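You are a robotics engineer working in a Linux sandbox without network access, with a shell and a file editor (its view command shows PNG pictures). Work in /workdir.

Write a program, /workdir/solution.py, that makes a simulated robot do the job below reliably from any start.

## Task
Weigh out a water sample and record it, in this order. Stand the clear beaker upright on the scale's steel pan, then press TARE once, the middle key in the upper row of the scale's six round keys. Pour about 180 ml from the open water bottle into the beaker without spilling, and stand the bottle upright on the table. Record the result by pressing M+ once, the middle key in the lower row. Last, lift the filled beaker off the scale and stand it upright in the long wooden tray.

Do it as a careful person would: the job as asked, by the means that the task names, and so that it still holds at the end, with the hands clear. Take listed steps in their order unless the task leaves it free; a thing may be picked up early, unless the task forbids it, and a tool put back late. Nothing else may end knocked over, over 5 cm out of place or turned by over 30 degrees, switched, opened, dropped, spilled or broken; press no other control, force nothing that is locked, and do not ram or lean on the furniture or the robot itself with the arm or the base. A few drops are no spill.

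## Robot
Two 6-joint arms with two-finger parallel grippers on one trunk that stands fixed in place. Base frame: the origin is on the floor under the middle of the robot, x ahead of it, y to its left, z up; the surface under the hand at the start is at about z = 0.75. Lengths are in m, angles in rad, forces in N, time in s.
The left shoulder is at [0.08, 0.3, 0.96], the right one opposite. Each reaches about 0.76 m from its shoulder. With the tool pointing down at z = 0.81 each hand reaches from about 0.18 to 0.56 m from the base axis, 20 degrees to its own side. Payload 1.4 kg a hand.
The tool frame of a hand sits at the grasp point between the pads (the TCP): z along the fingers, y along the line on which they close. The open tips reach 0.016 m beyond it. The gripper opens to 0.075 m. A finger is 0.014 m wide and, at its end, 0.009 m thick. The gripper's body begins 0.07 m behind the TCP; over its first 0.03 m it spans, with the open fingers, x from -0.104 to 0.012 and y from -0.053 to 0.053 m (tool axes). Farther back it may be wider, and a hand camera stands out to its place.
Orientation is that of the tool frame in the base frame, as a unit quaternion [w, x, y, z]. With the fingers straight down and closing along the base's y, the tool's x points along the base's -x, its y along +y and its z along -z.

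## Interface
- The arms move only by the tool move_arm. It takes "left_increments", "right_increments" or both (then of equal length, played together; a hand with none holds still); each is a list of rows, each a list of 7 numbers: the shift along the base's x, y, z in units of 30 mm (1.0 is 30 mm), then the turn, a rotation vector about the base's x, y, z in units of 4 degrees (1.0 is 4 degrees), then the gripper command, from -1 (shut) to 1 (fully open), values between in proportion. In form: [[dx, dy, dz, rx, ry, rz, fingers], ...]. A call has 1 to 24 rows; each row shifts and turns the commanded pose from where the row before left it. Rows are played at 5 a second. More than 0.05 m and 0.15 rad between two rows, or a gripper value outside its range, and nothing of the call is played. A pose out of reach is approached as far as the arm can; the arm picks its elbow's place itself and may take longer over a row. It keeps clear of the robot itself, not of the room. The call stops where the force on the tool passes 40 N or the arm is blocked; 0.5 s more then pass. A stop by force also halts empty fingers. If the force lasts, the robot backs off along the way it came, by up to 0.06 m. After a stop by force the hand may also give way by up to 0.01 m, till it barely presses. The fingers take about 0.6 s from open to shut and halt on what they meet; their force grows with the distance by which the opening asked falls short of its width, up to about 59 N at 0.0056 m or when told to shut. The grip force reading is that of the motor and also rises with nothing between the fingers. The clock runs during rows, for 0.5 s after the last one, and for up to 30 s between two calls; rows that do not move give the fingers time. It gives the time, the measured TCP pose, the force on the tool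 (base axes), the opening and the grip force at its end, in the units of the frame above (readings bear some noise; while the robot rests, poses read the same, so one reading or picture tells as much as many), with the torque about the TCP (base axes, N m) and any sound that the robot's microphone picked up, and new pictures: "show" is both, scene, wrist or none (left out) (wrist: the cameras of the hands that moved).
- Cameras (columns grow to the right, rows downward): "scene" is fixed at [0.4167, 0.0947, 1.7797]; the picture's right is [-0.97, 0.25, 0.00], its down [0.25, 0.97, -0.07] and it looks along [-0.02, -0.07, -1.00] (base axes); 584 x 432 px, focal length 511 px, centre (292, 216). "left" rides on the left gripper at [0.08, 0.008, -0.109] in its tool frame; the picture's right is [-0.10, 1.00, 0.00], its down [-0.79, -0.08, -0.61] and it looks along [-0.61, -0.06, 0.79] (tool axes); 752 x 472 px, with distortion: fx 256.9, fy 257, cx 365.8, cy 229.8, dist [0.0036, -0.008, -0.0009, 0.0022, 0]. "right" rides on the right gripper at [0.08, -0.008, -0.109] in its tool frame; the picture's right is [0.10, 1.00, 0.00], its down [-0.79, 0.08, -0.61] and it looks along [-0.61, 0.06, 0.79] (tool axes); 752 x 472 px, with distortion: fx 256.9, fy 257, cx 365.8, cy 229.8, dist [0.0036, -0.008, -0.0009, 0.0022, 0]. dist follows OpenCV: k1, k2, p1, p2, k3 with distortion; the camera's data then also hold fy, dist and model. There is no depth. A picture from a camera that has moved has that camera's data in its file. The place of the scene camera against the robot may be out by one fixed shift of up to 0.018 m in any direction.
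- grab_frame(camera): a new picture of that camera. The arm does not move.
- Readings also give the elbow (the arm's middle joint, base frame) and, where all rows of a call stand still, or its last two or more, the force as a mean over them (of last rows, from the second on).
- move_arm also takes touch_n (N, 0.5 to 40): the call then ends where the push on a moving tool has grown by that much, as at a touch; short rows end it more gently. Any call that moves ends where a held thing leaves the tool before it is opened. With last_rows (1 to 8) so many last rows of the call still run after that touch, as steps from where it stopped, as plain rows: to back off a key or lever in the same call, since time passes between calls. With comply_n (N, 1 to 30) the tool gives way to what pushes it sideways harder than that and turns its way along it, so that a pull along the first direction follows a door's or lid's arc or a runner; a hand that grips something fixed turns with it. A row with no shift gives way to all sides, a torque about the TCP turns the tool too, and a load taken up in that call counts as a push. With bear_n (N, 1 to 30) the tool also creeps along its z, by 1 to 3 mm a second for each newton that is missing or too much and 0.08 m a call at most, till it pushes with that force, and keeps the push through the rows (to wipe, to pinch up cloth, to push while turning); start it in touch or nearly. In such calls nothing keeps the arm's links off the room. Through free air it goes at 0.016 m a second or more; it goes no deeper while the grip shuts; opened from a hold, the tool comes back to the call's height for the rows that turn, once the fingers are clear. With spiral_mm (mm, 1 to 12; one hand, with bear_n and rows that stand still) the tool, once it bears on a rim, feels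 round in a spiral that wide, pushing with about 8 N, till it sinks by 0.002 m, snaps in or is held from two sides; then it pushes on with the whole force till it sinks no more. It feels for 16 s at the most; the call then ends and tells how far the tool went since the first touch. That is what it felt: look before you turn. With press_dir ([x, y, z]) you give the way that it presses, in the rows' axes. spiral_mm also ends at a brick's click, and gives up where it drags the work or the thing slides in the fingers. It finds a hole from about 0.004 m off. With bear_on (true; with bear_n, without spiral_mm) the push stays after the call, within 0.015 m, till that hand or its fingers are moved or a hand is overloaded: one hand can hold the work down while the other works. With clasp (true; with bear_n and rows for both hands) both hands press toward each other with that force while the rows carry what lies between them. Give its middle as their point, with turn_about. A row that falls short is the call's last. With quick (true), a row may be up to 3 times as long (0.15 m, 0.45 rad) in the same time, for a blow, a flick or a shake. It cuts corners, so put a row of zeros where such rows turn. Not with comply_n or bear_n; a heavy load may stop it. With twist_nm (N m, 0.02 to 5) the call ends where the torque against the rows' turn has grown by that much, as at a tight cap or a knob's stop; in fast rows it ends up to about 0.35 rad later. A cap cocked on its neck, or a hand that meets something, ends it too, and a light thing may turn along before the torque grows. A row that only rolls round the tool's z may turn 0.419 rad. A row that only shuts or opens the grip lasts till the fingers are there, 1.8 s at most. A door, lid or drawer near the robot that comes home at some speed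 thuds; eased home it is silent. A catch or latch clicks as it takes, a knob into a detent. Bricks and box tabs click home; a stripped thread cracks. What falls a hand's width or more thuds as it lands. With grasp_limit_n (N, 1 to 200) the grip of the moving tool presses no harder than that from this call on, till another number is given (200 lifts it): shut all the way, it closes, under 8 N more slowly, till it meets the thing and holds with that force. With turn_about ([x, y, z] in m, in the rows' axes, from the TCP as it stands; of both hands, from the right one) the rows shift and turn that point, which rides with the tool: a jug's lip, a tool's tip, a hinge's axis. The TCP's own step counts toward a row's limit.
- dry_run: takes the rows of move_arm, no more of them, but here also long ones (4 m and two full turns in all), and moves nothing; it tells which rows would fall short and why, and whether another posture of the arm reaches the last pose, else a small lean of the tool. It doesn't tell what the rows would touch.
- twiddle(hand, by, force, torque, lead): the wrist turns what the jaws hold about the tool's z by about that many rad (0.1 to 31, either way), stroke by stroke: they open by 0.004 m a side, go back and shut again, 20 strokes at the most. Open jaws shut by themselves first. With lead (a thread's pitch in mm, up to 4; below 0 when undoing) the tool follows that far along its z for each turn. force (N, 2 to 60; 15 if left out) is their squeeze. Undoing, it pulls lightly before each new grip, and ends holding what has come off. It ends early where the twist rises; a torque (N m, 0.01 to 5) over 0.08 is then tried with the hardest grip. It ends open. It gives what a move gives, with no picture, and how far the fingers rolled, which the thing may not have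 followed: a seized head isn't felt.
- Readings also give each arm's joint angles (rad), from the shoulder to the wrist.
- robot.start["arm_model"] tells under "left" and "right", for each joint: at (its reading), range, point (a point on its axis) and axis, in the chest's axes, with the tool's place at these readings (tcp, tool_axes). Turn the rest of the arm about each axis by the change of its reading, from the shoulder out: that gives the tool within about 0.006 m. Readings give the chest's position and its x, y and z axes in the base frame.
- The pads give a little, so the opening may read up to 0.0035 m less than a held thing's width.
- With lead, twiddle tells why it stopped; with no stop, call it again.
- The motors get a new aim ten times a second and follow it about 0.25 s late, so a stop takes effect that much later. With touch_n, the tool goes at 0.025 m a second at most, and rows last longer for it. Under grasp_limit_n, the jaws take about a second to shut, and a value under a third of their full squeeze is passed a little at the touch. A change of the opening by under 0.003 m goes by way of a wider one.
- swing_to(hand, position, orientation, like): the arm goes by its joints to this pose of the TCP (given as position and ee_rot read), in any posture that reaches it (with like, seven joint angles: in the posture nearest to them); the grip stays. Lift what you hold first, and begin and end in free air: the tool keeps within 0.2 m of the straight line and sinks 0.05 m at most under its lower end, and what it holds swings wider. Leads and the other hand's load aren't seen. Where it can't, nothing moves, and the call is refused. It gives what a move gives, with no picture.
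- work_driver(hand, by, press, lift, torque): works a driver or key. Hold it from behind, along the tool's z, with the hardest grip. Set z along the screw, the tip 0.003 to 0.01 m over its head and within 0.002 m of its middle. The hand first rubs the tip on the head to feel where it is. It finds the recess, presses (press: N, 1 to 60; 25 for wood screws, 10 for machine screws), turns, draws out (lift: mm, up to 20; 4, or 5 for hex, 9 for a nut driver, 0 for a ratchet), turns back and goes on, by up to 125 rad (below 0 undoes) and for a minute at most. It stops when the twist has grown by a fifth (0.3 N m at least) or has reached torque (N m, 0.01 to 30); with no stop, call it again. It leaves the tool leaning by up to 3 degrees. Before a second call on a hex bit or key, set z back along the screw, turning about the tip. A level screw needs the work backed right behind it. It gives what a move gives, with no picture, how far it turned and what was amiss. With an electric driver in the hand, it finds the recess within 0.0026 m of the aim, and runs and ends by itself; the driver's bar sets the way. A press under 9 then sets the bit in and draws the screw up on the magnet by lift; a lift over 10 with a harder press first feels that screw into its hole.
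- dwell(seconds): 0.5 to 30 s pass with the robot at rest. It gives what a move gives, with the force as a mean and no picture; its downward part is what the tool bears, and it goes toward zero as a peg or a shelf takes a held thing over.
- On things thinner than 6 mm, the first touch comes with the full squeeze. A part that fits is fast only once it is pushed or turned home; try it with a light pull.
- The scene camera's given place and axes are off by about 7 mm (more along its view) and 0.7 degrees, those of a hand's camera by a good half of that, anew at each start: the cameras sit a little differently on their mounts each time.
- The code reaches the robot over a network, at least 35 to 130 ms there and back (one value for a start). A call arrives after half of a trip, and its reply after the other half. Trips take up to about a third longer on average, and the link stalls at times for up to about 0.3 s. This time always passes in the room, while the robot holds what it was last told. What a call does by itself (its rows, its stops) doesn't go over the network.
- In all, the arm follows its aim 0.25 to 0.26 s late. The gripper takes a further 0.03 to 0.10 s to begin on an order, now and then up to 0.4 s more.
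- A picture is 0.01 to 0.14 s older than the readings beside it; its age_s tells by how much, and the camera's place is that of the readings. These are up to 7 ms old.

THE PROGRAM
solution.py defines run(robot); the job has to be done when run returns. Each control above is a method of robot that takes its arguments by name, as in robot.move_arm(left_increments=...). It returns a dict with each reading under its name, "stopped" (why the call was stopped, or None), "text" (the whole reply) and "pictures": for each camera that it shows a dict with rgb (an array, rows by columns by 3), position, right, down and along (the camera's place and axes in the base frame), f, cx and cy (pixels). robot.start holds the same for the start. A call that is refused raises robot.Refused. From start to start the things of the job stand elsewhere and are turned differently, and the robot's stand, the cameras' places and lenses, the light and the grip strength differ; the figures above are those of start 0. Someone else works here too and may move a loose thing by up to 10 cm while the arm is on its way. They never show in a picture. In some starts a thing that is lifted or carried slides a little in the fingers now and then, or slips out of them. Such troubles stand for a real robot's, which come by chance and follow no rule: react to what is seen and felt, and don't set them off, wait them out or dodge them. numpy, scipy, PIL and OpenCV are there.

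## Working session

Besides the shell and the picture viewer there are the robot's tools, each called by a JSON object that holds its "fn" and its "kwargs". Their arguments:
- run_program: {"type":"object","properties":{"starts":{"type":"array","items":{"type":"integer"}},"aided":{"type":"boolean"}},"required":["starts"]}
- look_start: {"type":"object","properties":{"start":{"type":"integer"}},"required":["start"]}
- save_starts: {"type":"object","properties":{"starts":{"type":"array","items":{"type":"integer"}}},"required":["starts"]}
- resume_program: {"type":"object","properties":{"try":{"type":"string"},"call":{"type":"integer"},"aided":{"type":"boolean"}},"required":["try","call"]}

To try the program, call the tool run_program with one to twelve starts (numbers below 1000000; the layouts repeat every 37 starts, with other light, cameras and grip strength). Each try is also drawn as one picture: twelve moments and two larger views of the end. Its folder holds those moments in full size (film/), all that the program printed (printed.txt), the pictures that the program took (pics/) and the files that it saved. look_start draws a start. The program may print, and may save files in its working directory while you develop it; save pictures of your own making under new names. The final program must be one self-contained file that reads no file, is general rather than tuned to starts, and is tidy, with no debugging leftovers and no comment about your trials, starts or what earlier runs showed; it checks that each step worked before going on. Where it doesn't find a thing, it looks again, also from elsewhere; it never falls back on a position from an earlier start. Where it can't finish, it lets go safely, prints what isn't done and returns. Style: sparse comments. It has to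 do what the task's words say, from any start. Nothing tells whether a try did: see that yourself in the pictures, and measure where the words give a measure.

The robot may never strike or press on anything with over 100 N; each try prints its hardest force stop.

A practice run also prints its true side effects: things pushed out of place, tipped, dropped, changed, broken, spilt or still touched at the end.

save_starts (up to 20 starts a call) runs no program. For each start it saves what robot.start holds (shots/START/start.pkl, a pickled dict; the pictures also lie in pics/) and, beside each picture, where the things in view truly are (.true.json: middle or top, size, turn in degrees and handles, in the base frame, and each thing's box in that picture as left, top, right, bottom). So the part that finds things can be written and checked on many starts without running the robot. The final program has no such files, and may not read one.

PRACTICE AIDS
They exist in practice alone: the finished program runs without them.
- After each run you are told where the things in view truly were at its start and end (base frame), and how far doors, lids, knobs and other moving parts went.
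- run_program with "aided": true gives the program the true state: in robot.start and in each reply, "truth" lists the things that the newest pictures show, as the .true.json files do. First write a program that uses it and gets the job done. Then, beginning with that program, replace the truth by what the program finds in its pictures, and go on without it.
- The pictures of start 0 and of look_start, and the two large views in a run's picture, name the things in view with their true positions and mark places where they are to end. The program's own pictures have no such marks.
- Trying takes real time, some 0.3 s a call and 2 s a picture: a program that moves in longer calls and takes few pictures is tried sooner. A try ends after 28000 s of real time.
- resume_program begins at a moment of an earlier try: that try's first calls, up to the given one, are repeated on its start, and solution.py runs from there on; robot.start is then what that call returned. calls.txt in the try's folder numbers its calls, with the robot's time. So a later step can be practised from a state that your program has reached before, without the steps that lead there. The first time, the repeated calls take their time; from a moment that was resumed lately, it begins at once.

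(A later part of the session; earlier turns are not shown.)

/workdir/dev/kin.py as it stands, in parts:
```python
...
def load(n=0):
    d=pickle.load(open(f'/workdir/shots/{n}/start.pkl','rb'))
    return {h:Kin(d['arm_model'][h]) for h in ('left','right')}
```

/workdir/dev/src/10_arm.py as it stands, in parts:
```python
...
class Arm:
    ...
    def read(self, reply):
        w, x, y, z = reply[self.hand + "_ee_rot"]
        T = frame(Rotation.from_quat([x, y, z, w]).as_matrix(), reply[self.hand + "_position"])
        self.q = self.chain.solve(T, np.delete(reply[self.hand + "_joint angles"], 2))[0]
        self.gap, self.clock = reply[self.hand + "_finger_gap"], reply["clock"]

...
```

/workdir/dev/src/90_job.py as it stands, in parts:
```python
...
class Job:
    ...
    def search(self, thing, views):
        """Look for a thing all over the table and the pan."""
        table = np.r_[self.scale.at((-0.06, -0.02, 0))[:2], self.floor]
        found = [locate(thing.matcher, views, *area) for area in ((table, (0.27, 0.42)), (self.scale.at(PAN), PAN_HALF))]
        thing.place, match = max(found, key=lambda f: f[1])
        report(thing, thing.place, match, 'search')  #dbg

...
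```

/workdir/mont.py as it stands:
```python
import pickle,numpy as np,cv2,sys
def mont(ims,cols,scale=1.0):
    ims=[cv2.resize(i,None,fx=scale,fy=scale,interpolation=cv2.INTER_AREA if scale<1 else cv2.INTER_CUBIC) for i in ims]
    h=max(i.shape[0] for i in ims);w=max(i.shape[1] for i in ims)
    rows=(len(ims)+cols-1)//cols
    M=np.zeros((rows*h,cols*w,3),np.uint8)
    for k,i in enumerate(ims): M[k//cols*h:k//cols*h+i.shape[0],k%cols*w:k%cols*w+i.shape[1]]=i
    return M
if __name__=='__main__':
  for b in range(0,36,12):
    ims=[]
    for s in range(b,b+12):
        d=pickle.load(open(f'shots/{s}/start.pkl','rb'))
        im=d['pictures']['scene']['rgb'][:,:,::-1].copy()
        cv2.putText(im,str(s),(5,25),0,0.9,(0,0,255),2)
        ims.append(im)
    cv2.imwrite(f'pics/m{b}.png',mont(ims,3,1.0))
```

View /workdir/runs/013_start0/film.png

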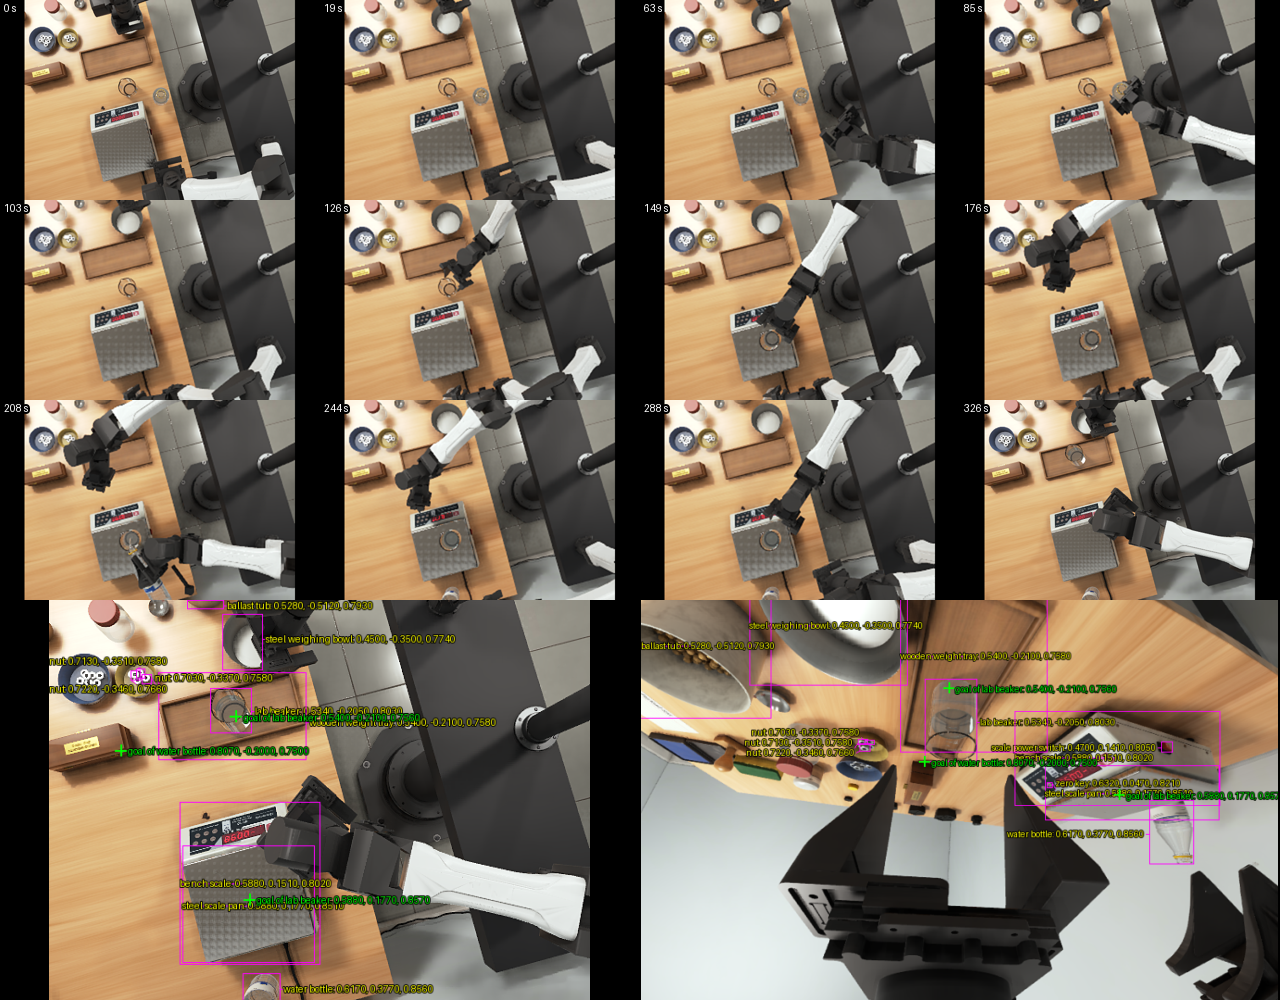

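{"fn": "run_program", "kwargs": {"starts": [1,2,3,7,9,15,35,4], "aided": true}}

```text
start 1: the program ran to its end; ended at 371 s after 251 calls; force stops 0; side effects: none; picture: runs/014_start1/film.png
truly, at the start (base frame, m): lab beaker middle [0.569, -0.062, 0.797], turned -164.0 degrees; weighing surface top [0.588, 0.177, 0.857], turned 0.0 degrees; tare key middle [0.65, 0.047, 0.821], slid to -0.0 (shut 0.0, open 0.001); water bottle middle [0.391, 0.09, 0.856], turned 37.0 degrees; work table top [0.807, -0.2, 0.75], turned 0.0 degrees; weight tray top [0.54, -0.21, 0.756], turned 0.0 degrees; steel weighing bowl middle [0.45, -0.35, 0.774], turned 0.0 degrees; scale power switch middle [0.47, 0.141, 0.805], turned to 12.0 degrees (shut -12.0, open 12.0); wooden weight tray middle [0.54, -0.21, 0.758], turned 0.0 degrees; steel scale pan middle [0.588, 0.177, 0.851], turned 0.0 degrees; bench scale middle [0.588, 0.151, 0.802], turned 0.0 degrees; ballast tub middle [0.528, -0.512, 0.793], turned 28.0 degrees; nut middle [0.703, -0.337, 0.758], turned 13.0 degrees; nut middle [0.713, -0.351, 0.758], turned 31.0 degrees; soup spoon middle [0.625, -0.55, 0.759], turned 79.0 degrees; yellow sample dish middle [0.72, -0.34, 0.763], turned 0.0 degrees
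truly, at the end (base frame, m): lab beaker middle [0.528, -0.207, 0.803], turned -179.0 degrees; weighing surface top [0.588, 0.177, 0.857], turned 0.0 degrees; water bottle middle [0.621, 0.377, 0.856], turned 100.0 degrees; work table top [0.807, -0.2, 0.75], turned 0.0 degrees; weight tray top [0.54, -0.21, 0.756], turned 0.0 degrees; scale power switch middle [0.47, 0.141, 0.805], turned to 12.0 degrees (shut -12.0, open 12.0); steel scale pan middle [0.588, 0.177, 0.851], turned 0.0 degrees; steel weighing bowl middle [0.45, -0.35, 0.774], turned 0.0 degrees; wooden weight tray middle [0.54, -0.21, 0.758], turned 0.0 degrees; bench scale middle [0.588, 0.151, 0.802], turned 0.0 degrees; ballast tub middle [0.528, -0.512, 0.793], turned 28.0 degrees; nut middle [0.703, -0.337, 0.758], turned 13.0 degrees; nut middle [0.713, -0.351, 0.758], turned 31.0 degrees; nut middle [0.722, -0.346, 0.766], turned 17.0 degrees; yellow sample dish middle [0.72, -0.34, 0.763], turned 0.0 degrees; nut middle [0.722, -0.336, 0.758], turned 51.0 degrees
truly, parts that move: tare key slides from 0 (shut) to 1 (open) mm: -0 at the start, -0 to 1.2 on the way, -0 at the end; scale power switch turns from -12 (shut) to 12 (open) degrees: 12 at the start, 12 to 12 on the way, 12 at the end; zero key slides from 0 (shut) to 1 (open) mm: -0 at the start, -0 to -0 on the way, -0 at the end; cal key slides from 0 (shut) to 1 (open) mm: -0 at the start, -0 to -0 on the way, -0 at the end; unit key slides from 0 (shut) to 1 (open) mm: -0 at the start, -0 to -0 on the way, -0 at the end; pieces key slides from 0 (shut) to 1 (open) mm: -0 at the start, -0 to -0 on the way, -0 at the end; memory plus key slides from 0 (shut) to 1 (open) mm: -0 at the start, -0 to 1.2 on the way, -0 at the end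; weight case lid turns from 0 (shut) to 105 (open) degrees: -0 at the start, -0 to -0 on the way, -0 at the end
Done: 180 g of water weighed out and recorded.

start 2: the program ran to its end; ended at 21 s after 12 calls; force stops 0; side effects: none; picture: runs/014_start2/film.png
truly, at the start (base frame, m): lab beaker middle [0.608, -0.073, 0.797], turned 78.0 degrees; weighing surface top [0.638, 0.177, 0.857], turned 0.0 degrees; tare key middle [0.7, 0.047, 0.821], slid to -0.0 (shut 0.0, open 0.001); water bottle middle [0.444, -0.088, 0.856], turned -70.0 degrees; work table top [0.857, -0.2, 0.75], turned 0.0 degrees; memory plus key middle [0.695, 0.032, 0.809], slid to -0.0 (shut 0.0, open 0.001); weight tray top [0.59, -0.21, 0.756], turned 0.0 degrees; steel weighing bowl middle [0.5, -0.35, 0.774], turned 0.0 degrees; scale power switch middle [0.52, 0.141, 0.805], turned to 12.0 degrees (shut -12.0, open 12.0); wooden weight tray middle [0.59, -0.21, 0.758], turned 0.0 degrees; steel scale pan middle [0.638, 0.177, 0.851], turned 0.0 degrees; ballast tub middle [0.578, -0.512, 0.793], turned 28.0 degrees; bench scale middle [0.638, 0.151, 0.802], turned 0.0 degrees; soup spoon middle [0.675, -0.55, 0.759], turned 79.0 degrees; zero key middle [0.682, 0.047, 0.821], slid to -0.0 (shut 0.0, open 0.001); yellow sample dish middle [0.77, -0.34, 0.763], turned 0.0 degrees
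truly, at the end (base frame, m): lab beaker middle [0.608, -0.073, 0.797], turned 78.0 degrees; weighing surface top [0.638, 0.177, 0.857], turned 0.0 degrees; tare key middle [0.7, 0.047, 0.821], slid to -0.0 (shut 0.0, open 0.001); water bottle middle [0.444, -0.088, 0.856], turned -70.0 degrees; work table top [0.857, -0.2, 0.75], turned 0.0 degrees; memory plus key middle [0.695, 0.032, 0.809], slid to -0.0 (shut 0.0, open 0.001); weight tray top [0.59, -0.21, 0.756], turned 0.0 degrees; steel weighing bowl middle [0.5, -0.35, 0.774], turned 0.0 degrees; wooden weight tray middle [0.59, -0.21, 0.758], turned 0.0 degrees; steel scale pan middle [0.638, 0.177, 0.851], turned 0.0 degrees; bench scale middle [0.638, 0.151, 0.802], turned 0.0 degrees; ballast tub middle [0.578, -0.512, 0.793], turned 28.0 degrees; nut middle [0.753, -0.337, 0.758], turned 13.0 degrees; pieces key middle [0.677, 0.032, 0.809], slid to -0.0 (shut 0.0, open 0.001); nut middle [0.763, -0.351, 0.758], turned 31.0 degrees; zero key middle [0.682, 0.047, 0.821], slid to -0.0 (shut 0.0, open 0.001)
truly, parts that move: tare key slides from 0 (shut) to 1 (open) mm: -0 at the start, -0 to -0 on the way, -0 at the end; memory plus key slides from 0 (shut) to 1 (open) mm: -0 at the start, -0 to -0 on the way, -0 at the end; scale power switch turns from -12 (shut) to 12 (open) degrees: 12 at the start, 12 to 12 on the way, 12 at the end; zero key slides from 0 (shut) to 1 (open) mm: -0 at the start, -0 to -0 on the way, -0 at the end; pieces key slides from 0 (shut) to 1 (open) mm: -0 at the start, -0 to -0 on the way, -0 at the end; cal key slides from 0 (shut) to 1 (open) mm: -0 at the start, -0 to -0 on the way, -0 at the end
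Stopped because the scale was not found. Not done: find the things; move the bottle aside; stand the beaker on the pan; press TARE; pour the sample and stand the bottle on the table; press M+; stand the beaker in the tray

start 3: the program ran to its end; ended at 450 s after 295 calls; force stops 0; side effects: none; picture: runs/014_start3/film.png
truly, at the start (base frame, m): lab beaker middle [0.711, -0.042, 0.797], turned -99.0 degrees; weighing surface top [0.588, 0.227, 0.857], turned 0.0 degrees; tare key middle [0.65, 0.097, 0.821], slid to -0.0 (shut 0.0, open 0.001); water bottle middle [0.421, 0.103, 0.856], turned 91.0 degrees; memory plus key middle [0.645, 0.082, 0.809], slid to -0.0 (shut 0.0, open 0.001); weight tray top [0.54, -0.16, 0.756], turned 0.0 degrees; steel weighing bowl middle [0.45, -0.3, 0.774], turned 0.0 degrees; scale power switch middle [0.47, 0.191, 0.805], turned to 12.0 degrees (shut -12.0, open 12.0); steel scale pan middle [0.588, 0.227, 0.851], turned 0.0 degrees; bench scale middle [0.588, 0.201, 0.802], turned 0.0 degrees; ballast tub middle [0.528, -0.462, 0.793], turned 28.0 degrees; wooden weight tray middle [0.54, -0.16, 0.758], turned 0.0 degrees; soup spoon middle [0.625, -0.5, 0.759], turned 79.0 degrees; zero key middle [0.632, 0.097, 0.821], slid to -0.0 (shut 0.0, open 0.001); pieces key middle [0.627, 0.082, 0.809], slid to -0.0 (shut 0.0, open 0.001); nut middle [0.703, -0.287, 0.758], turned 13.0 degrees
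truly, at the end (base frame, m): lab beaker middle [0.533, -0.138, 0.803], turned -102.0 degrees; weighing surface top [0.588, 0.227, 0.857], turned 0.0 degrees; tare key middle [0.65, 0.097, 0.821], slid to -0.0 (shut 0.0, open 0.001); water bottle middle [0.622, 0.427, 0.856], turned 152.0 degrees; work table top [0.807, -0.15, 0.75], turned 0.0 degrees; scale power switch middle [0.47, 0.191, 0.805], turned to 12.0 degrees (shut -12.0, open 12.0); steel scale pan middle [0.588, 0.227, 0.851], turned 0.0 degrees; steel weighing bowl middle [0.45, -0.3, 0.774], turned 0.0 degrees; wooden weight tray middle [0.548, -0.145, 0.758], turned -4.0 degrees; bench scale middle [0.588, 0.201, 0.802], turned 0.0 degrees; zero key middle [0.632, 0.097, 0.821], slid to -0.0 (shut 0.0, open 0.001); ballast tub middle [0.528, -0.462, 0.793], turned 28.0 degrees; nut middle [0.703, -0.287, 0.758], turned 13.0 degrees; nut middle [0.713, -0.301, 0.758], turned 31.0 degrees; nut middle [0.722, -0.296, 0.766], turned 17.0 degrees; yellow sample dish middle [0.72, -0.29, 0.763], turned 0.0 degrees
truly, parts that move: tare key slides from 0 (shut) to 1 (open) mm: -0 at the start, -0 to 1.1 on the way, -0 at the end; memory plus key slides from 0 (shut) to 1 (open) mm: -0 at the start, -0 to 0.8 on the way, -0 at the end; scale power switch turns from -12 (shut) to 12 (open) degrees: 12 at the start, 12 to 12 on the way, 12 at the end; zero key slides from 0 (shut) to 1 (open) mm: -0 at the start, -0 to -0 on the way, -0 at the end; pieces key slides from 0 (shut) to 1 (open) mm: -0 at the start, -0 to -0 on the way, -0 at the end; unit key slides from 0 (shut) to 1 (open) mm: -0 at the start, -0 to -0 on the way, -0 at the end; cal key slides from 0 (shut) to 1 (open) mm: -0 at the start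, -0 to -0 on the way, -0 at the end; weight case lid turns from 0 (shut) to 105 (open) degrees: -0 at the start, -0 to -0 on the way, -0 at the end
Done: 184 g of water weighed out and recorded.

start 7: the program did not end by itself; ended at 280 s after 231 calls; force stops 0; side effects: scale is still touched; key add is still touched; picture: runs/014_start7/film.png
truly, at the start (base frame, m): lab beaker middle [0.687, -0.165, 0.797], turned -97.0 degrees; weighing surface top [0.588, 0.177, 0.857], turned 0.0 degrees; tare key middle [0.65, 0.047, 0.821], slid to -0.0 (shut 0.0, open 0.001); water bottle middle [0.476, -0.07, 0.856], turned -25.0 degrees; work table top [0.807, -0.2, 0.75], turned 0.0 degrees; memory plus key middle [0.645, 0.032, 0.809], slid to -0.0 (shut 0.0, open 0.001); weight tray top [0.468, -0.202, 0.756], turned 177.0 degrees; steel weighing bowl middle [0.45, -0.35, 0.774], turned 0.0 degrees; wooden weight tray middle [0.468, -0.202, 0.758], turned 177.0 degrees; scale power switch middle [0.47, 0.141, 0.805], turned to 12.0 degrees (shut -12.0, open 12.0); steel scale pan middle [0.588, 0.177, 0.851], turned 0.0 degrees; bench scale middle [0.588, 0.151, 0.802], turned 0.0 degrees; ballast tub middle [0.528, -0.512, 0.793], turned 28.0 degrees; zero key middle [0.632, 0.047, 0.821], slid to -0.0 (shut 0.0, open 0.001); yellow sample dish middle [0.72, -0.34, 0.763], turned 0.0 degrees; nut middle [0.722, -0.346, 0.766], turned 17.0 degrees
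truly, at the end (base frame, m): lab beaker middle [0.552, 0.147, 0.904], turned -67.0 degrees; weighing surface top [0.588, 0.177, 0.857], turned 0.0 degrees; water bottle middle [0.628, 0.377, 0.856], turned -15.0 degrees; memory plus key middle [0.645, 0.033, 0.808], slid to 0.0012 (shut 0.0, open 0.001); weight tray top [0.468, -0.202, 0.756], turned 177.0 degrees; pieces key middle [0.627, 0.032, 0.809], slid to -0.0 (shut 0.0, open 0.001); cal key middle [0.663, 0.032, 0.809], slid to -0.0 (shut 0.0, open 0.001); zero key middle [0.632, 0.047, 0.821], slid to -0.0 (shut 0.0, open 0.001); unit key middle [0.668, 0.047, 0.821], slid to -0.0 (shut 0.0, open 0.001); bench scale middle [0.588, 0.151, 0.802], turned 0.0 degrees; steel scale pan middle [0.588, 0.177, 0.851], turned 0.0 degrees; scale power switch middle [0.47, 0.141, 0.805], turned to 12.0 degrees (shut -12.0, open 12.0); wooden weight tray middle [0.468, -0.202, 0.758], turned 177.0 degrees; weight case lid middle [0.85, -0.21, 0.8], turned to -0.0 degrees (shut 0.0, open 105.0); wooden weight case middle [0.85, -0.21, 0.765], turned 0.0 degrees; yellow sample dish middle [0.72, -0.34, 0.763], turned 0.0 degrees
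truly, parts that move: tare key slides from 0 (shut) to 1 (open) mm: -0 at the start, -0 to 0.6 on the way, -0 at the end; memory plus key slides from 0 (shut) to 1 (open) mm: -0 at the start, -0 to 1.2 on the way, 1.2 at the end; scale power switch turns from -12 (shut) to 12 (open) degrees: 12 at the start, 12 to 12 on the way, 12 at the end; zero key slides from 0 (shut) to 1 (open) mm: -0 at the start, -0 to -0 on the way, -0 at the end; pieces key slides from 0 (shut) to 1 (open) mm: -0 at the start, -0 to -0 on the way, -0 at the end; unit key slides from 0 (shut) to 1 (open) mm: -0 at the start, -0 to -0 on the way, -0 at the end; cal key slides from 0 (shut) to 1 (open) mm: -0 at the start, -0 to -0 on the way, -0 at the end; weight case lid turns from 0 (shut) to 105 (open) degrees: -0 at the start, -0 to -0 on the way, -0 at the end

start 9: the program ran to its end; ended at 363 s after 256 calls; force stops 0; side effects: none; picture: runs/014_start9/film.png
truly, at the start (base frame, m): lab beaker middle [0.515, -0.085, 0.797], turned -117.0 degrees; weighing surface top [0.538, 0.177, 0.857], turned 0.0 degrees; tare key middle [0.6, 0.047, 0.821], slid to -0.0 (shut 0.0, open 0.001); water bottle middle [0.369, 0.045, 0.856], turned -7.0 degrees; work table top [0.757, -0.2, 0.75], turned 0.0 degrees; memory plus key middle [0.595, 0.032, 0.809], slid to -0.0 (shut 0.0, open 0.001); weight tray top [0.49, -0.21, 0.756], turned 0.0 degrees; steel weighing bowl middle [0.4, -0.35, 0.774], turned 0.0 degrees; scale power switch middle [0.42, 0.141, 0.805], turned to 12.0 degrees (shut -12.0, open 12.0); wooden weight tray middle [0.49, -0.21, 0.758], turned 0.0 degrees; steel scale pan middle [0.538, 0.177, 0.851], turned 0.0 degrees; bench scale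 middle [0.538, 0.151, 0.802], turned 0.0 degrees; ballast tub middle [0.478, -0.512, 0.793], turned 28.0 degrees; nut middle [0.653, -0.337, 0.758], turned 13.0 degrees; nut middle [0.663, -0.351, 0.758], turned 31.0 degrees; nut middle [0.672, -0.346, 0.766], turned 17.0 degrees
truly, at the end (base frame, m): lab beaker middle [0.477, -0.202, 0.803], turned -129.0 degrees; weighing surface top [0.538, 0.177, 0.857], turned 0.0 degrees; water bottle middle [0.57, 0.38, 0.856], turned 71.0 degrees; work table top [0.757, -0.2, 0.75], turned 0.0 degrees; scale power switch middle [0.42, 0.141, 0.805], turned to 12.0 degrees (shut -12.0, open 12.0); steel scale pan middle [0.538, 0.177, 0.851], turned 0.0 degrees; steel weighing bowl middle [0.4, -0.35, 0.774], turned 0.0 degrees; wooden weight tray middle [0.49, -0.21, 0.758], turned 0.0 degrees; bench scale middle [0.538, 0.151, 0.802], turned 0.0 degrees; ballast tub middle [0.478, -0.512, 0.793], turned 28.0 degrees; nut middle [0.653, -0.337, 0.758], turned 13.0 degrees; nut middle [0.663, -0.351, 0.758], turned 31.0 degrees; nut middle [0.672, -0.346, 0.766], turned 17.0 degrees; yellow sample dish middle [0.67, -0.34, 0.763], turned 0.0 degrees; nut middle [0.672, -0.336, 0.758], turned 51.0 degrees; nut middle [0.681, -0.352, 0.758], turned 16.0 degrees
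truly, parts that move: tare key slides from 0 (shut) to 1 (open) mm: -0 at the start, -0 to 0.9 on the way, -0 at the end; memory plus key slides from 0 (shut) to 1 (open) mm: -0 at the start, -0 to 1 on the way, -0 at the end; scale power switch turns from -12 (shut) to 12 (open) degrees: 12 at the start, 12 to 12 on the way, 12 at the end; zero key slides from 0 (shut) to 1 (open) mm: -0 at the start, -0 to -0 on the way, -0 at the end; pieces key slides from 0 (shut) to 1 (open) mm: -0 at the start, -0 to -0 on the way, -0 at the end; cal key slides from 0 (shut) to 1 (open) mm: -0 at the start, -0 to -0 on the way, -0 at the end; unit key slides from 0 (shut) to 1 (open) mm: -0 at the start, -0 to -0 on the way, -0 at the end; weight case lid turns from 0 (shut) to 105 (open) degrees: -0 at the start, -0 to -0 on the way, -0 at the end
Done: 178 g of water weighed out and recorded.

start 15: the program ran to its end; ended at 416 s after 277 calls; force stops 0; side effects: none; picture: runs/014_start15/film.png
truly, at the start (base frame, m): lab beaker middle [0.706, -0.011, 0.797], turned 32.0 degrees; weighing surface top [0.638, 0.227, 0.857], turned 0.0 degrees; tare key middle [0.7, 0.097, 0.821], slid to -0.0 (shut 0.0, open 0.001); water bottle middle [0.435, 0.111, 0.856], turned 76.0 degrees; memory plus key middle [0.695, 0.082, 0.809], slid to -0.0 (shut 0.0, open 0.001); weight tray top [0.59, -0.16, 0.756], turned 0.0 degrees; steel weighing bowl middle [0.5, -0.3, 0.774], turned 0.0 degrees; scale power switch middle [0.52, 0.191, 0.805], turned to 12.0 degrees (shut -12.0, open 12.0); steel scale pan middle [0.638, 0.227, 0.851], turned 0.0 degrees; ballast tub middle [0.578, -0.462, 0.793], turned 28.0 degrees; wooden weight tray middle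 [0.59, -0.16, 0.758], turned 0.0 degrees; bench scale middle [0.638, 0.201, 0.802], turned 0.0 degrees; soup spoon middle [0.675, -0.5, 0.759], turned 79.0 degrees; zero key middle [0.682, 0.097, 0.821], slid to -0.0 (shut 0.0, open 0.001); pieces key middle [0.677, 0.082, 0.809], slid to -0.0 (shut 0.0, open 0.001); nut middle [0.753, -0.287, 0.758], turned 13.0 degrees
truly, at the end (base frame, m): lab beaker middle [0.582, -0.156, 0.803], turned 23.0 degrees; weighing surface top [0.638, 0.227, 0.857], turned 0.0 degrees; water bottle middle [0.667, 0.431, 0.856], turned 134.0 degrees; work table top [0.857, -0.15, 0.75], turned 0.0 degrees; weight tray top [0.59, -0.16, 0.756], turned 0.0 degrees; scale power switch middle [0.52, 0.191, 0.805], turned to 12.0 degrees (shut -12.0, open 12.0); steel weighing bowl middle [0.5, -0.3, 0.774], turned 0.0 degrees; steel scale pan middle [0.638, 0.227, 0.851], turned 0.0 degrees; wooden weight tray middle [0.59, -0.16, 0.758], turned 0.0 degrees; bench scale middle [0.638, 0.201, 0.802], turned 0.0 degrees; ballast tub middle [0.578, -0.462, 0.793], turned 28.0 degrees; nut middle [0.753, -0.287, 0.758], turned 13.0 degrees; nut middle [0.763, -0.301, 0.758], turned 31.0 degrees; nut middle [0.772, -0.296, 0.766], turned 17.0 degrees; yellow sample dish middle [0.77, -0.29, 0.763], turned 0.0 degrees; nut middle [0.772, -0.286, 0.758], turned 51.0 degrees
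truly, parts that move: tare key slides from 0 (shut) to 1 (open) mm: -0 at the start, -0 to 1.2 on the way, -0 at the end; memory plus key slides from 0 (shut) to 1 (open) mm: -0 at the start, -0 to 1.2 on the way, -0 at the end; scale power switch turns from -12 (shut) to 12 (open) degrees: 12 at the start, 12 to 12 on the way, 12 at the end; zero key slides from 0 (shut) to 1 (open) mm: -0 at the start, -0 to -0 on the way, -0 at the end; pieces key slides from 0 (shut) to 1 (open) mm: -0 at the start, -0 to -0 on the way, -0 at the end; unit key slides from 0 (shut) to 1 (open) mm: -0 at the start, -0 to -0 on the way, -0 at the end; weight case lid turns from 0 (shut) to 105 (open) degrees: -0 at the start, -0 to -0 on the way, -0 at the end; cal key slides from 0 (shut) to 1 (open) mm: -0 at the start, -0 to -0 on the way, -0 at the end
Done: 179 g of water weighed out and recorded.

start 35: the program ran to its end; ended at 447 s after 290 calls; force stops 0; side effects: none; picture: runs/014_start35/film.png
truly, at the start (base frame, m): lab beaker middle [0.747, -0.061, 0.797], turned -168.0 degrees; weighing surface top [0.588, 0.177, 0.857], turned 0.0 degrees; tare key middle [0.65, 0.047, 0.821], slid to -0.0 (shut 0.0, open 0.001); water bottle middle [0.386, -0.048, 0.856], turned 150.0 degrees; work table top [0.807, -0.2, 0.75], turned 0.0 degrees; memory plus key middle [0.645, 0.032, 0.809], slid to -0.0 (shut 0.0, open 0.001); weight tray top [0.54, -0.21, 0.756], turned 0.0 degrees; steel weighing bowl middle [0.45, -0.35, 0.774], turned 0.0 degrees; scale power switch middle [0.47, 0.141, 0.805], turned to 12.0 degrees (shut -12.0, open 12.0); wooden weight tray middle [0.54, -0.21, 0.758], turned 0.0 degrees; steel scale pan middle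 [0.588, 0.177, 0.851], turned 0.0 degrees; bench scale middle [0.588, 0.151, 0.802], turned 0.0 degrees; ballast tub middle [0.528, -0.512, 0.793], turned 28.0 degrees; nut middle [0.703, -0.337, 0.758], turned 13.0 degrees; nut middle [0.713, -0.351, 0.758], turned 31.0 degrees; soup spoon middle [0.625, -0.55, 0.759], turned 79.0 degrees
truly, at the end (base frame, m): lab beaker middle [0.532, -0.204, 0.803], turned -179.0 degrees; weighing surface top [0.588, 0.177, 0.857], turned 0.0 degrees; water bottle middle [0.622, 0.384, 0.856], turned -154.0 degrees; work table top [0.807, -0.2, 0.75], turned 0.0 degrees; scale power switch middle [0.47, 0.141, 0.805], turned to 12.0 degrees (shut -12.0, open 12.0); steel scale pan middle [0.588, 0.177, 0.851], turned 0.0 degrees; steel weighing bowl middle [0.45, -0.35, 0.774], turned 0.0 degrees; wooden weight tray middle [0.54, -0.21, 0.758], turned 0.0 degrees; bench scale middle [0.588, 0.151, 0.802], turned 0.0 degrees; zero key middle [0.632, 0.047, 0.821], slid to -0.0 (shut 0.0, open 0.001); pieces key middle [0.627, 0.032, 0.809], slid to -0.0 (shut 0.0, open 0.001); ballast tub middle [0.528, -0.512, 0.793], turned 28.0 degrees; nut middle [0.703, -0.337, 0.758], turned 13.0 degrees; nut middle [0.713, -0.351, 0.758], turned 31.0 degrees; nut middle [0.722, -0.346, 0.766], turned 17.0 degrees; yellow sample dish middle [0.72, -0.34, 0.763], turned 0.0 degrees
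truly, parts that move: tare key slides from 0 (shut) to 1 (open) mm: -0 at the start, -0 to 1.2 on the way, -0 at the end; memory plus key slides from 0 (shut) to 1 (open) mm: -0 at the start, -0 to 1.2 on the way, -0 at the end; scale power switch turns from -12 (shut) to 12 (open) degrees: 12 at the start, 12 to 12 on the way, 12 at the end; zero key slides from 0 (shut) to 1 (open) mm: -0 at the start, -0 to -0 on the way, -0 at the end; pieces key slides from 0 (shut) to 1 (open) mm: -0 at the start, -0 to -0 on the way, -0 at the end; cal key slides from 0 (shut) to 1 (open) mm: -0 at the start, -0 to -0 on the way, -0 at the end; unit key slides from 0 (shut) to 1 (open) mm: -0 at the start, -0 to -0 on the way, -0 at the end; weight case lid turns from 0 (shut) to 105 (open) degrees: -0 at the start, -0 to -0 on the way, -0 at the end
Done: 188 g of water weighed out and recorded.

start 4: the program ran to its end; ended at 382 s after 265 calls; force stops 0; side effects: none; picture: runs/014_start4/film.png
truly, at the start (base frame, m): lab beaker middle [0.727, -0.072, 0.797], turned -49.0 degrees; weighing surface top [0.588, 0.177, 0.857], turned 0.0 degrees; tare key middle [0.65, 0.047, 0.821], slid to -0.0 (shut 0.0, open 0.001); water bottle middle [0.376, -0.058, 0.856], turned 10.0 degrees; memory plus key middle [0.645, 0.032, 0.809], slid to -0.0 (shut 0.0, open 0.001); weight tray top [0.458, -0.199, 0.756], turned -4.0 degrees; steel weighing bowl middle [0.45, -0.35, 0.774], turned 0.0 degrees; wooden weight tray middle [0.458, -0.199, 0.758], turned -4.0 degrees; scale power switch middle [0.47, 0.141, 0.805], turned to 12.0 degrees (shut -12.0, open 12.0); steel scale pan middle [0.588, 0.177, 0.851], turned 0.0 degrees; bench scale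 middle [0.588, 0.151, 0.802], turned 0.0 degrees; ballast tub middle [0.528, -0.512, 0.793], turned 28.0 degrees; nut middle [0.703, -0.337, 0.758], turned 13.0 degrees; soup spoon middle [0.625, -0.55, 0.759], turned 79.0 degrees; nut middle [0.713, -0.351, 0.758], turned 31.0 degrees; yellow sample dish middle [0.72, -0.34, 0.763], turned 0.0 degrees
truly, at the end (base frame, m): lab beaker middle [0.449, -0.192, 0.803], turned -48.0 degrees; weighing surface top [0.588, 0.177, 0.857], turned 0.0 degrees; water bottle middle [0.627, 0.377, 0.856], turned 75.0 degrees; work table top [0.807, -0.2, 0.75], turned 0.0 degrees; weight tray top [0.458, -0.199, 0.756], turned -4.0 degrees; scale power switch middle [0.47, 0.141, 0.805], turned to 12.0 degrees (shut -12.0, open 12.0); steel scale pan middle [0.588, 0.177, 0.851], turned 0.0 degrees; wooden weight tray middle [0.458, -0.199, 0.758], turned -4.0 degrees; steel weighing bowl middle [0.45, -0.35, 0.774], turned 0.0 degrees; bench scale middle [0.588, 0.151, 0.802], turned 0.0 degrees; ballast tub middle [0.528, -0.512, 0.793], turned 28.0 degrees; nut middle [0.703, -0.337, 0.758], turned 13.0 degrees
truly, parts that move: tare key slides from 0 (shut) to 1 (open) mm: -0 at the start, -0 to 0.8 on the way, -0 at the end; memory plus key slides from 0 (shut) to 1 (open) mm: -0 at the start, -0 to 1.2 on the way, -0 at the end; scale power switch turns from -12 (shut) to 12 (open) degrees: 12 at the start, 12 to 12 on the way, 12 at the end; zero key slides from 0 (shut) to 1 (open) mm: -0 at the start, -0 to -0 on the way, -0 at the end; pieces key slides from 0 (shut) to 1 (open) mm: -0 at the start, -0 to -0 on the way, -0 at the end; cal key slides from 0 (shut) to 1 (open) mm: -0 at the start, -0 to -0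 on the way, -0 at the end; unit key slides from 0 (shut) to 1 (open) mm: -0 at the start, -0 to -0 on the way, -0 at the end; weight case lid turns from 0 (shut) to 105 (open) degrees: -0 at the start, -0 to -0 on the way, -0 at the end
Done: 184 g of water weighed out and recorded.
```

```bash
cd /workdir; cat > dev/sumr.py <<'EOF'
import sys,glob,re
for d in sorted(glob.glob(f'/workdir/runs/{sys.argv[1]}*')):
    t=open(d+'/out.txt').read().splitlines()
    o=[]
    for l in t:
        if re.search('SETBACK|FAILED|TRAY|poured|out of reach|stopped|thud|crack',l): o.append(re.sub(r'\s+',' ',l)[:170])
        elif re.search(r'\] clicks',l): o.append(l)
    print(d.split('/')[-1],' | '.join(o))
EOF
python dev/sumr.py 014; cat runs/014_start2/out.txt | grep -v " at " | cut -c1-150; tail -5 runs/014_start7/out.txt | cut -c1-200; tail -3 runs/014_start7/calls.txt; cat runs/014_start7/printed.txt; ls runs/014_start7; du -sh runs; df -h /workdir | tail -1; free -m
```

```text
014_start1 [103 178s] clicks 1 | [178 225s] poured 180 | [206 268s] clicks 1 | [212 280s] TRAY [ 533. -205. 756.] 0 match 0.57 error [-14.1 2. 1.1] 0.0
014_start15 [115 189s] clicks 1 | [200 244s] poured 179 | [227 296s] clicks 1 | [237 320s] TRAY [ 579. -169. 756.] -1 match 0.55 error [-7.9 1.7 -2.6] 0.0
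014_start2 [12 20s] FAILED the scale was not found Traceback (most recent call last):
014_start3 [106 182s] clicks 1 | [187 236s] poured 174 | [221 261s] poured 184 | [250 333s] clicks 1 | [256 350s] TRAY [ 543. -144. 756.] 176 match 0.54 error [-13. 4.9 0. ] -4.0
014_start35 [107 185s] clicks 1 | [182 233s] poured 173 | [214 258s] poured 188 | [244 331s] clicks 1 | [250 347s] TRAY [ 540. -207. 756.] 0 match 0.54 error [-11. 4.9 0.4] 0.0
014_start4 [113 183s] clicks 1 | [192 230s] poured 184 | [220 274s] clicks 1 | [226 290s] TRAY [ 446. -182. 756.] 177 match 0.4 error [-10. 4.6 -0.5] -4.0
014_start7 [106 175s] clicks 0 | [128 198s] clicks 1 | [203 241s] poured 177
014_start9 [106 175s] clicks 1 | [183 221s] poured 178 | [211 263s] clicks 1 | [217 274s] TRAY [ 496. -192. 756.] 0 match 0.47 error [-11.2 5.2 -0.1] 0.0
[0 0s] == survey
[4 7s] poor panel 0.71 0.35
[6 9s] poor panel 0.57 0.23
[8 13s] poor panel 0.76 0.33
[10 17s] poor panel 0.69 0.31
[12 20s] poor panel 0.42 0.29
[12 20s] FAILED the scale was not found Traceback (most recent call last):
  File "solution.py", line 1191, in run
    step()
    ~~~~^^
  File "solution.py", line 831, in survey
    raise Failed("the scale was not found")
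<run_path>.Failed: the scale was not found

[12 20s] cpu 4
[227 276s] panel right 0.82 0.5 off [-0.25  0.52 -0.33  0.6   0.1   0.17]
[227 276s] tip [-0.23 -0.07 11.92] {}
[228 278s]    r 7 at [641  31 820] err [ 3.4 -1.1  5.8] [ 0.3 -0.4  0. ] gap 0.0 F [-6.1, -2.3, 1.3]
[229 278s] tip [ 1.68 -1.41  5.47] {'memory plus key': 0.0001} clicks 0
[230 280s]    r 4 at [640  33 818] err [ 2.4 -0.7  5.6] [ 0.3 -0.3 -0. ] gap 0.0 F [-0.3, -2.7, 4.8] heard: click
229 278.2 s grab_frame
230 279.8 s move_arm
231 279.9 s grab_frame
calls.txt
film
film.png
out.txt
pics
printed.txt
solution.py
2.1G	runs
/dev/vda        252G  3.8G   78G   5% /
               total        used        free      shared  buff/cache   available
Mem:            3987         354        3377          13         480        3633
Swap:              0           0           0
```

```bash
cd /workdir; ls -l --time-style=full-iso runs/014_start7/ runs/014_start7/pics | awk '{print $7,$9,$5}' | sed -n '1,10p;$p'; ls -l --time-style=full-iso runs/014_start*/calls.txt | awk '{print $7,$9}'; dmesg 2>/dev/null | tail -5; cat /sys/fs/cgroup/memory.events 2>/dev/null; cat /sys/fs/cgroup/memory.max 2>/dev/null; awk '/== press/{c++} c==1||c==2' runs/014_start7/out.txt | grep -v panel | cut -c1-140 | head -50
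```

```text
  
  
00:00:00.000000000 calls.txt 4876
09:50:50.437332554 film 4096
00:00:00.000000000 film.png 1399089
09:47:27.289324040 out.txt 22391
09:49:50.837330056 pics 12288
09:28:01.009676955 printed.txt 0
09:27:59.729038060 solution.py 59258
  
00:00:00.000000000 260_right.png 423177
00:00:00.000000000 runs/014_start1/calls.txt
00:00:00.000000000 runs/014_start15/calls.txt
00:00:00.000000000 runs/014_start2/calls.txt
00:00:00.000000000 runs/014_start3/calls.txt
00:00:00.000000000 runs/014_start35/calls.txt
00:00:00.000000000 runs/014_start4/calls.txt
00:00:00.000000000 runs/014_start7/calls.txt
00:00:00.000000000 runs/014_start9/calls.txt
[90 157s] == press
[91 158s]    r 6 at [631 -10 895] err [-1.4 -0.8 -0.5] [-0.2  0.4 -0.1] gap 0.0 F [0.4, -0.8, 1.3]
[92 160s]    r 5 at [641  31 857] err [-0.4  0.1  1.8] [0.1 0.  0.2] gap 0.0 F [-6.2, -4.2, 0.3]
[93 160s] tip [-2.28 -1.76 30.7 ] {}
[94 162s]    r 6 at [643  38 843] err [ 1.  -1.2  1. ] [-0. -0. -0.] gap 0.0 F [-7.1, -2.5, 0.5]
[95 163s]    r 2 at [644  40 846] err [ 1.7 -0.5  2. ] [-0.  -0.1 -0.1] gap 0.0 F [-2.9, -1.2, 1.5]
[96 164s]    r 2 at [643  41 846] err [1.5 0.3 2.7] [ 0.1 -0.2  0.2] gap 0.0 F [-6.1, -2.6, 1.6]
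[97 164s] tip [-0.07  1.67 18.03] {}
[98 166s]    r 4 at [646  45 844] err [ 4.4 -0.1  7.2] [ 0.3 -1.  -0.2] gap 0.0 F [-4.7, -2.3, 1.5]
[99 167s]    r 2 at [643  43 839] err [ 3.7 -0.   6.3] [ 0.3 -0.8 -0.1] gap 0.0 F [-4.4, -1.0, 1.4]
[100 167s] tip [-0.45 -0.27 11.89] {}
[101 170s]    r 7 at [642  46 832] err [ 2.4 -2.   5.3] [ 0.1 -0.3 -0.2] gap 0.0 F [-7.9, -5.3, 2.1]
[102 170s] tip [-1.23 -4.1   4.38] {} clicks 0
[103 172s]    r 4 at [641  47 831] err [ 1.4 -2.4  6.1] [ 0.4  0.1 -0.3] gap 0.0 F [-8.2, -7.0, 5.0]
[104 172s] tip [-1.21 -4.14  4.32] {'tare key': 0.0001} clicks 0
[105 173s]    r 4 at [638  32 836] err [-1.3 -1.6 -8.5] [-0.5  0.7  0.2] gap 0.0 F [5.2, 4.0, -3.0]
[106 175s]    r 6 at [634 -10 891] err [ 0.7 -0.8 -4.8] [-0.3  0.5 -0.1] gap 0.0 F [5.6, 2.2, -0.9]
[106 175s] clicks 0
[107 177s]    r 6 at [585 -43 987] err [ 2.1 -0.3  4.8] [ 0.  -0.5 -0. ] gap 0.0 F [-6.8, -1.7, -1.6]
[109 177s] display '0098' 0.05 0.85 60.0
[111 178s] display '0098' 0.05 0.84 56.0
[111 178s] == press
[112 180s]    r 6 at [634  -9 892] err [-0.2 -0.8 -0.7] [ 0.   0.2 -0. ] gap 0.0 F [-0.9, -1.9, 2.8]
[113 182s]    r 5 at [643  31 854] err [-0.1 -0.3  1.8] [-0.   0.1  0.2] gap 0.0 F [-6.2, -2.8, 1.5]
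[114 182s] tip [-0.98  0.31 31.65] {}
[115 185s]    r 6 at [643  39 843] err [-0.2 -1.2  2.4] [-0.   0.2 -0.1] gap 0.0 F [-6.4, -4.5, 1.8]
[116 186s]    r 2 at [645  40 843] err [ 0.9 -0.3  2.3] [0.  0.2 0. ] gap 0.0 F [-6.6, -4.3, 1.3]
[117 186s]    r 2 at [645  41 844] err [1.7 0.5 3.6] [ 0.1 -0.3  0.1] gap 0.0 F [1.0, -0.6, 1.0]
[118 186s] tip [ 1.33  1.77 17.7 ] {}
[119 189s]    r 4 at [646  45 842] err [3.2 0.8 7.7] [ 0.4 -0.9 -0.1] gap 0.0 F [-5.6, -2.2, 1.0]
[120 190s]    r 2 at [643  42 834] err [ 2.4 -0.4  4. ] [ 0.2 -0.3 -0. ] gap 0.0 F [-11.9, -5.9, 1.9]
[121 190s]    r 2 at [643  44 836] err [1.8 0.6 3.1] [ 0.1 -0.2 -0.1] gap 0.0 F [-2.7, -0.3, 1.4]
[122 190s] tip [-0.64 -0.29  9.4 ] {}
[123 193s]    r 6 at [643  45 830] err [ 1.3 -2.   2.5] [-0.1 -0.  -0.2] gap 0.0 F [-5.6, -3.3, 2.2]
[124 193s] tip [-0.21 -4.26  4.81] {'tare key': 0.0002} clicks 0
[125 195s]    r 4 at [642  47 829] err [ 0.3 -1.6  2.7] [-0.1  0.8 -0.1] gap 0.0 F [-8.0, -7.4, 4.9] heard: click
[126 195s] tip [-0.19 -4.29  4.26] {'tare key': 0.0006} clicks 1
[127 196s]    r 4 at [640  31 835] err [ -1.8  -1.6 -10.9] [-0.7  1.  -0.1] gap 0.0 F [4.5, 3.5, -1.6]
[128 198s]    r 6 at [636  -8 888] err [ 1.5  0.5 -5.1] [-0.2  0.4 -0.1] gap 0.0 F [5.6, 3.1, -0.2]
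[128 198s] clicks 1
[129 200s]    r 6 at [585 -43 983] err [ 1.4 -0.   2.6] [ 0.2 -0.5  0.2] gap 0.0 F [-4.9, -0.9, -0.8]
[131 200s] display '0000' 0.1 0.84 67.0
[133 202s] display '0000' 0.08 0.82 58.0
[134 203s]    r 3 at [584 -43 983] err [ 0.6 -0.5  2.1] [ 0.3 -0.3  0.1] gap 0.0 F [-7.7, -1.1, -2.7]
[135 203s] == bottle lift
[136 206s]    l 8 at [607 387 862] err [-2.4  1.1 -4.8] [0.2 0.3 0.4] gap 0.0588 F [1.1, 0.2, -7.1]
[137 206s] HELD bottle [605. 389. 766.] tilt 1 slide in tool [6.  1.8 1.3] fresh
[138 208s]    l 9 at [608 386 980] err [-1.   0.4 -2. ] [ 0.3 -0.2  0.6] gap 0.0588 F [-0.4, -0.3, -7.1]
[139 208s] HELD bottle [604. 387. 884.] tilt 0 slide in tool [ 6.2 -0.1 -1. ] fresh
[139 208s] == tilt
```

```bash
cd /workdir; python show.py 014_start2 4,8 2 1.0; cat show.py | head -30
```

```text
import pickle,cv2,numpy as np,sys,glob
from mont import mont
run=glob.glob(f'/workdir/runs/{sys.argv[1]}*')[0];sel=sys.argv[2].split(',');cols=int(sys.argv[3]);sc=float(sys.argv[4])
crop=[int(x) for x in sys.argv[5].split(',')] if len(sys.argv)>5 else [0,472,0,752]
L=pickle.load(open(f'{run}/log.pkl','rb'));ims=[]
def hit(l):
    for s in sel:
        if '-' in s and s[0].isdigit():
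            a,b=s.split('-')
            if int(a)<=l['n']<=int(b): return True
        elif s==str(l['n']) or s==l['tag']: return True
for l in L:
    if hit(l):
        im=l['rgb'][::-1,::-1,::-1][crop[0]:crop[1],crop[2]:crop[3]]
        im=cv2.resize(im,None,fx=sc,fy=sc,interpolation=cv2.INTER_AREA if sc<1 else cv2.INTER_CUBIC)
        cv2.putText(im,f"{l['n']} {l['tag']}",(3,12),0,.4,(0,0,255),1);ims.append(im)
cv2.imwrite('/workdir/pics/a.png',mont(ims,cols,1))
```

View /workdir/pics/a.png

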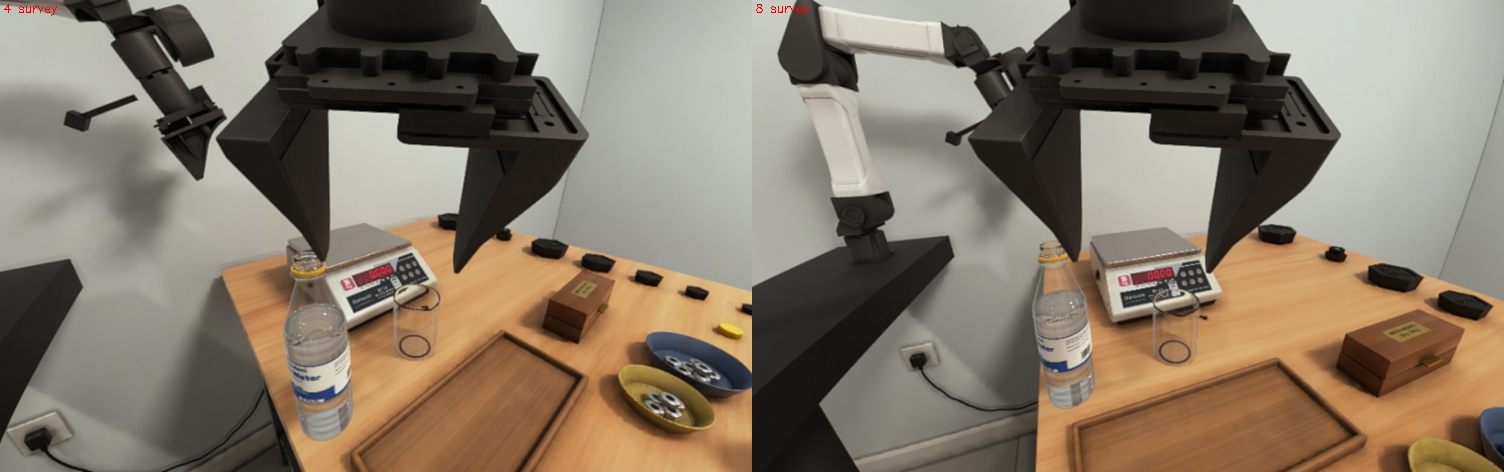

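```bash
cd /workdir; python - <<'EOF'
import pickle,numpy as np
L=pickle.load(open('runs/014_start3/log.pkl','rb'));last=None
for l in L:
    t=l['truth'].get('wooden weight tray');k=(tuple(t['centre']),t['yaw'])
    if k!=last: print(l['n'],l['tag'],l['hand'],k,'wooden weight tray' in l['fresh'],l['tool'][:3,3].round(3));last=k
print([(l['n'],l['tag']) for l in L if 'wooden weight tray' in l['fresh']][:24])
EOF
for r in 3 35 4; do grep -E "POUR|poured" runs/014_start$r/out.txt | awk '{print $4,$6,$8,$10}' | awk '$3>120||$3==""' | tr '\n' '|'; echo; done
```

```text
4 survey right ((0.54, -0.16, 0.758), 0.0) True [ 0.451 -0.199  1.014]
66 beaker in right ((0.547, -0.145, 0.758), -4.0) True [ 0.72  -0.052  0.828]
68 beaker in right ((0.548, -0.145, 0.758), -4.0) True [ 0.721 -0.051  0.828]
[(4, 'survey'), (6, 'survey'), (8, 'survey'), (10, 'survey'), (12, 'survey'), (14, 'survey left'), (16, 'survey left'), (18, 'survey left'), (20, 'survey left'), (22, 'bottle stage 0'), (24, 'bottle stage 1'), (26, 'bottle stage 2'), (28, 'bottle stage 3'), (31, 'bottle in'), (33, 'bottle in'), (35, 'bottle lift'), (37, 'bottle lift'), (39, 'bottle lift'), (41, 'bottle down'), (44, 'bottle down'), (48, 'bottle stage 3'), (51, 'bottle in'), (53, 'bottle in'), (55, 'beaker stage 0')]
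229.7 87.4 127 14.0|230.7 87.8 139 12.0|231.7 88.1 151 12.0|232.7 88.3 159 8.0|233.7 88.4 169 10.0|174   |237.8 85.4 174 0.0|238.8 85.6 174 0.0|239.8 85.8 174 0.0|240.8 86.0 174 0.0|241.8 86.2 174 0.0|242.8 86.4 174 0.0|243.8 86.6 174 0.0|244.8 86.8 174 0.0|245.8 87.0 174 0.0|246.8 87.2 174 0.0|247.8 87.4 174 0.0|248.8 87.6 174 0.0|249.8 87.8 175 1.0|250.8 88.0 176 1.0|253.7 88.2 182 2.1|184   |
226.2 88.1 131 13.3|227.2 88.4 141 10.0|228.2 88.7 153 12.0|229.2 88.9 161 8.0|230.1 89.0 169 8.9|173   |234.2 86.0 173 0.0|235.2 86.2 173 0.0|236.2 86.4 173 0.0|237.2 86.6 173 0.0|238.2 86.8 173 0.0|239.1 87.0 173 0.0|240.1 87.2 173 0.0|241.1 87.4 173 0.0|242.1 87.6 173 0.0|243.1 87.8 173 0.0|244.0 88.0 174 1.1|244.9 88.2 174 0.0|247.9 88.4 177 1.0|250.7 88.6 184 2.5|188   |
223.4 88.7 133 13.0|224.3 89.1 147 15.6|225.2 89.2 155 8.9|226.1 89.4 163 8.9|227.0 89.5 169 6.7|227.9 89.7 179 11.1|184   |
```

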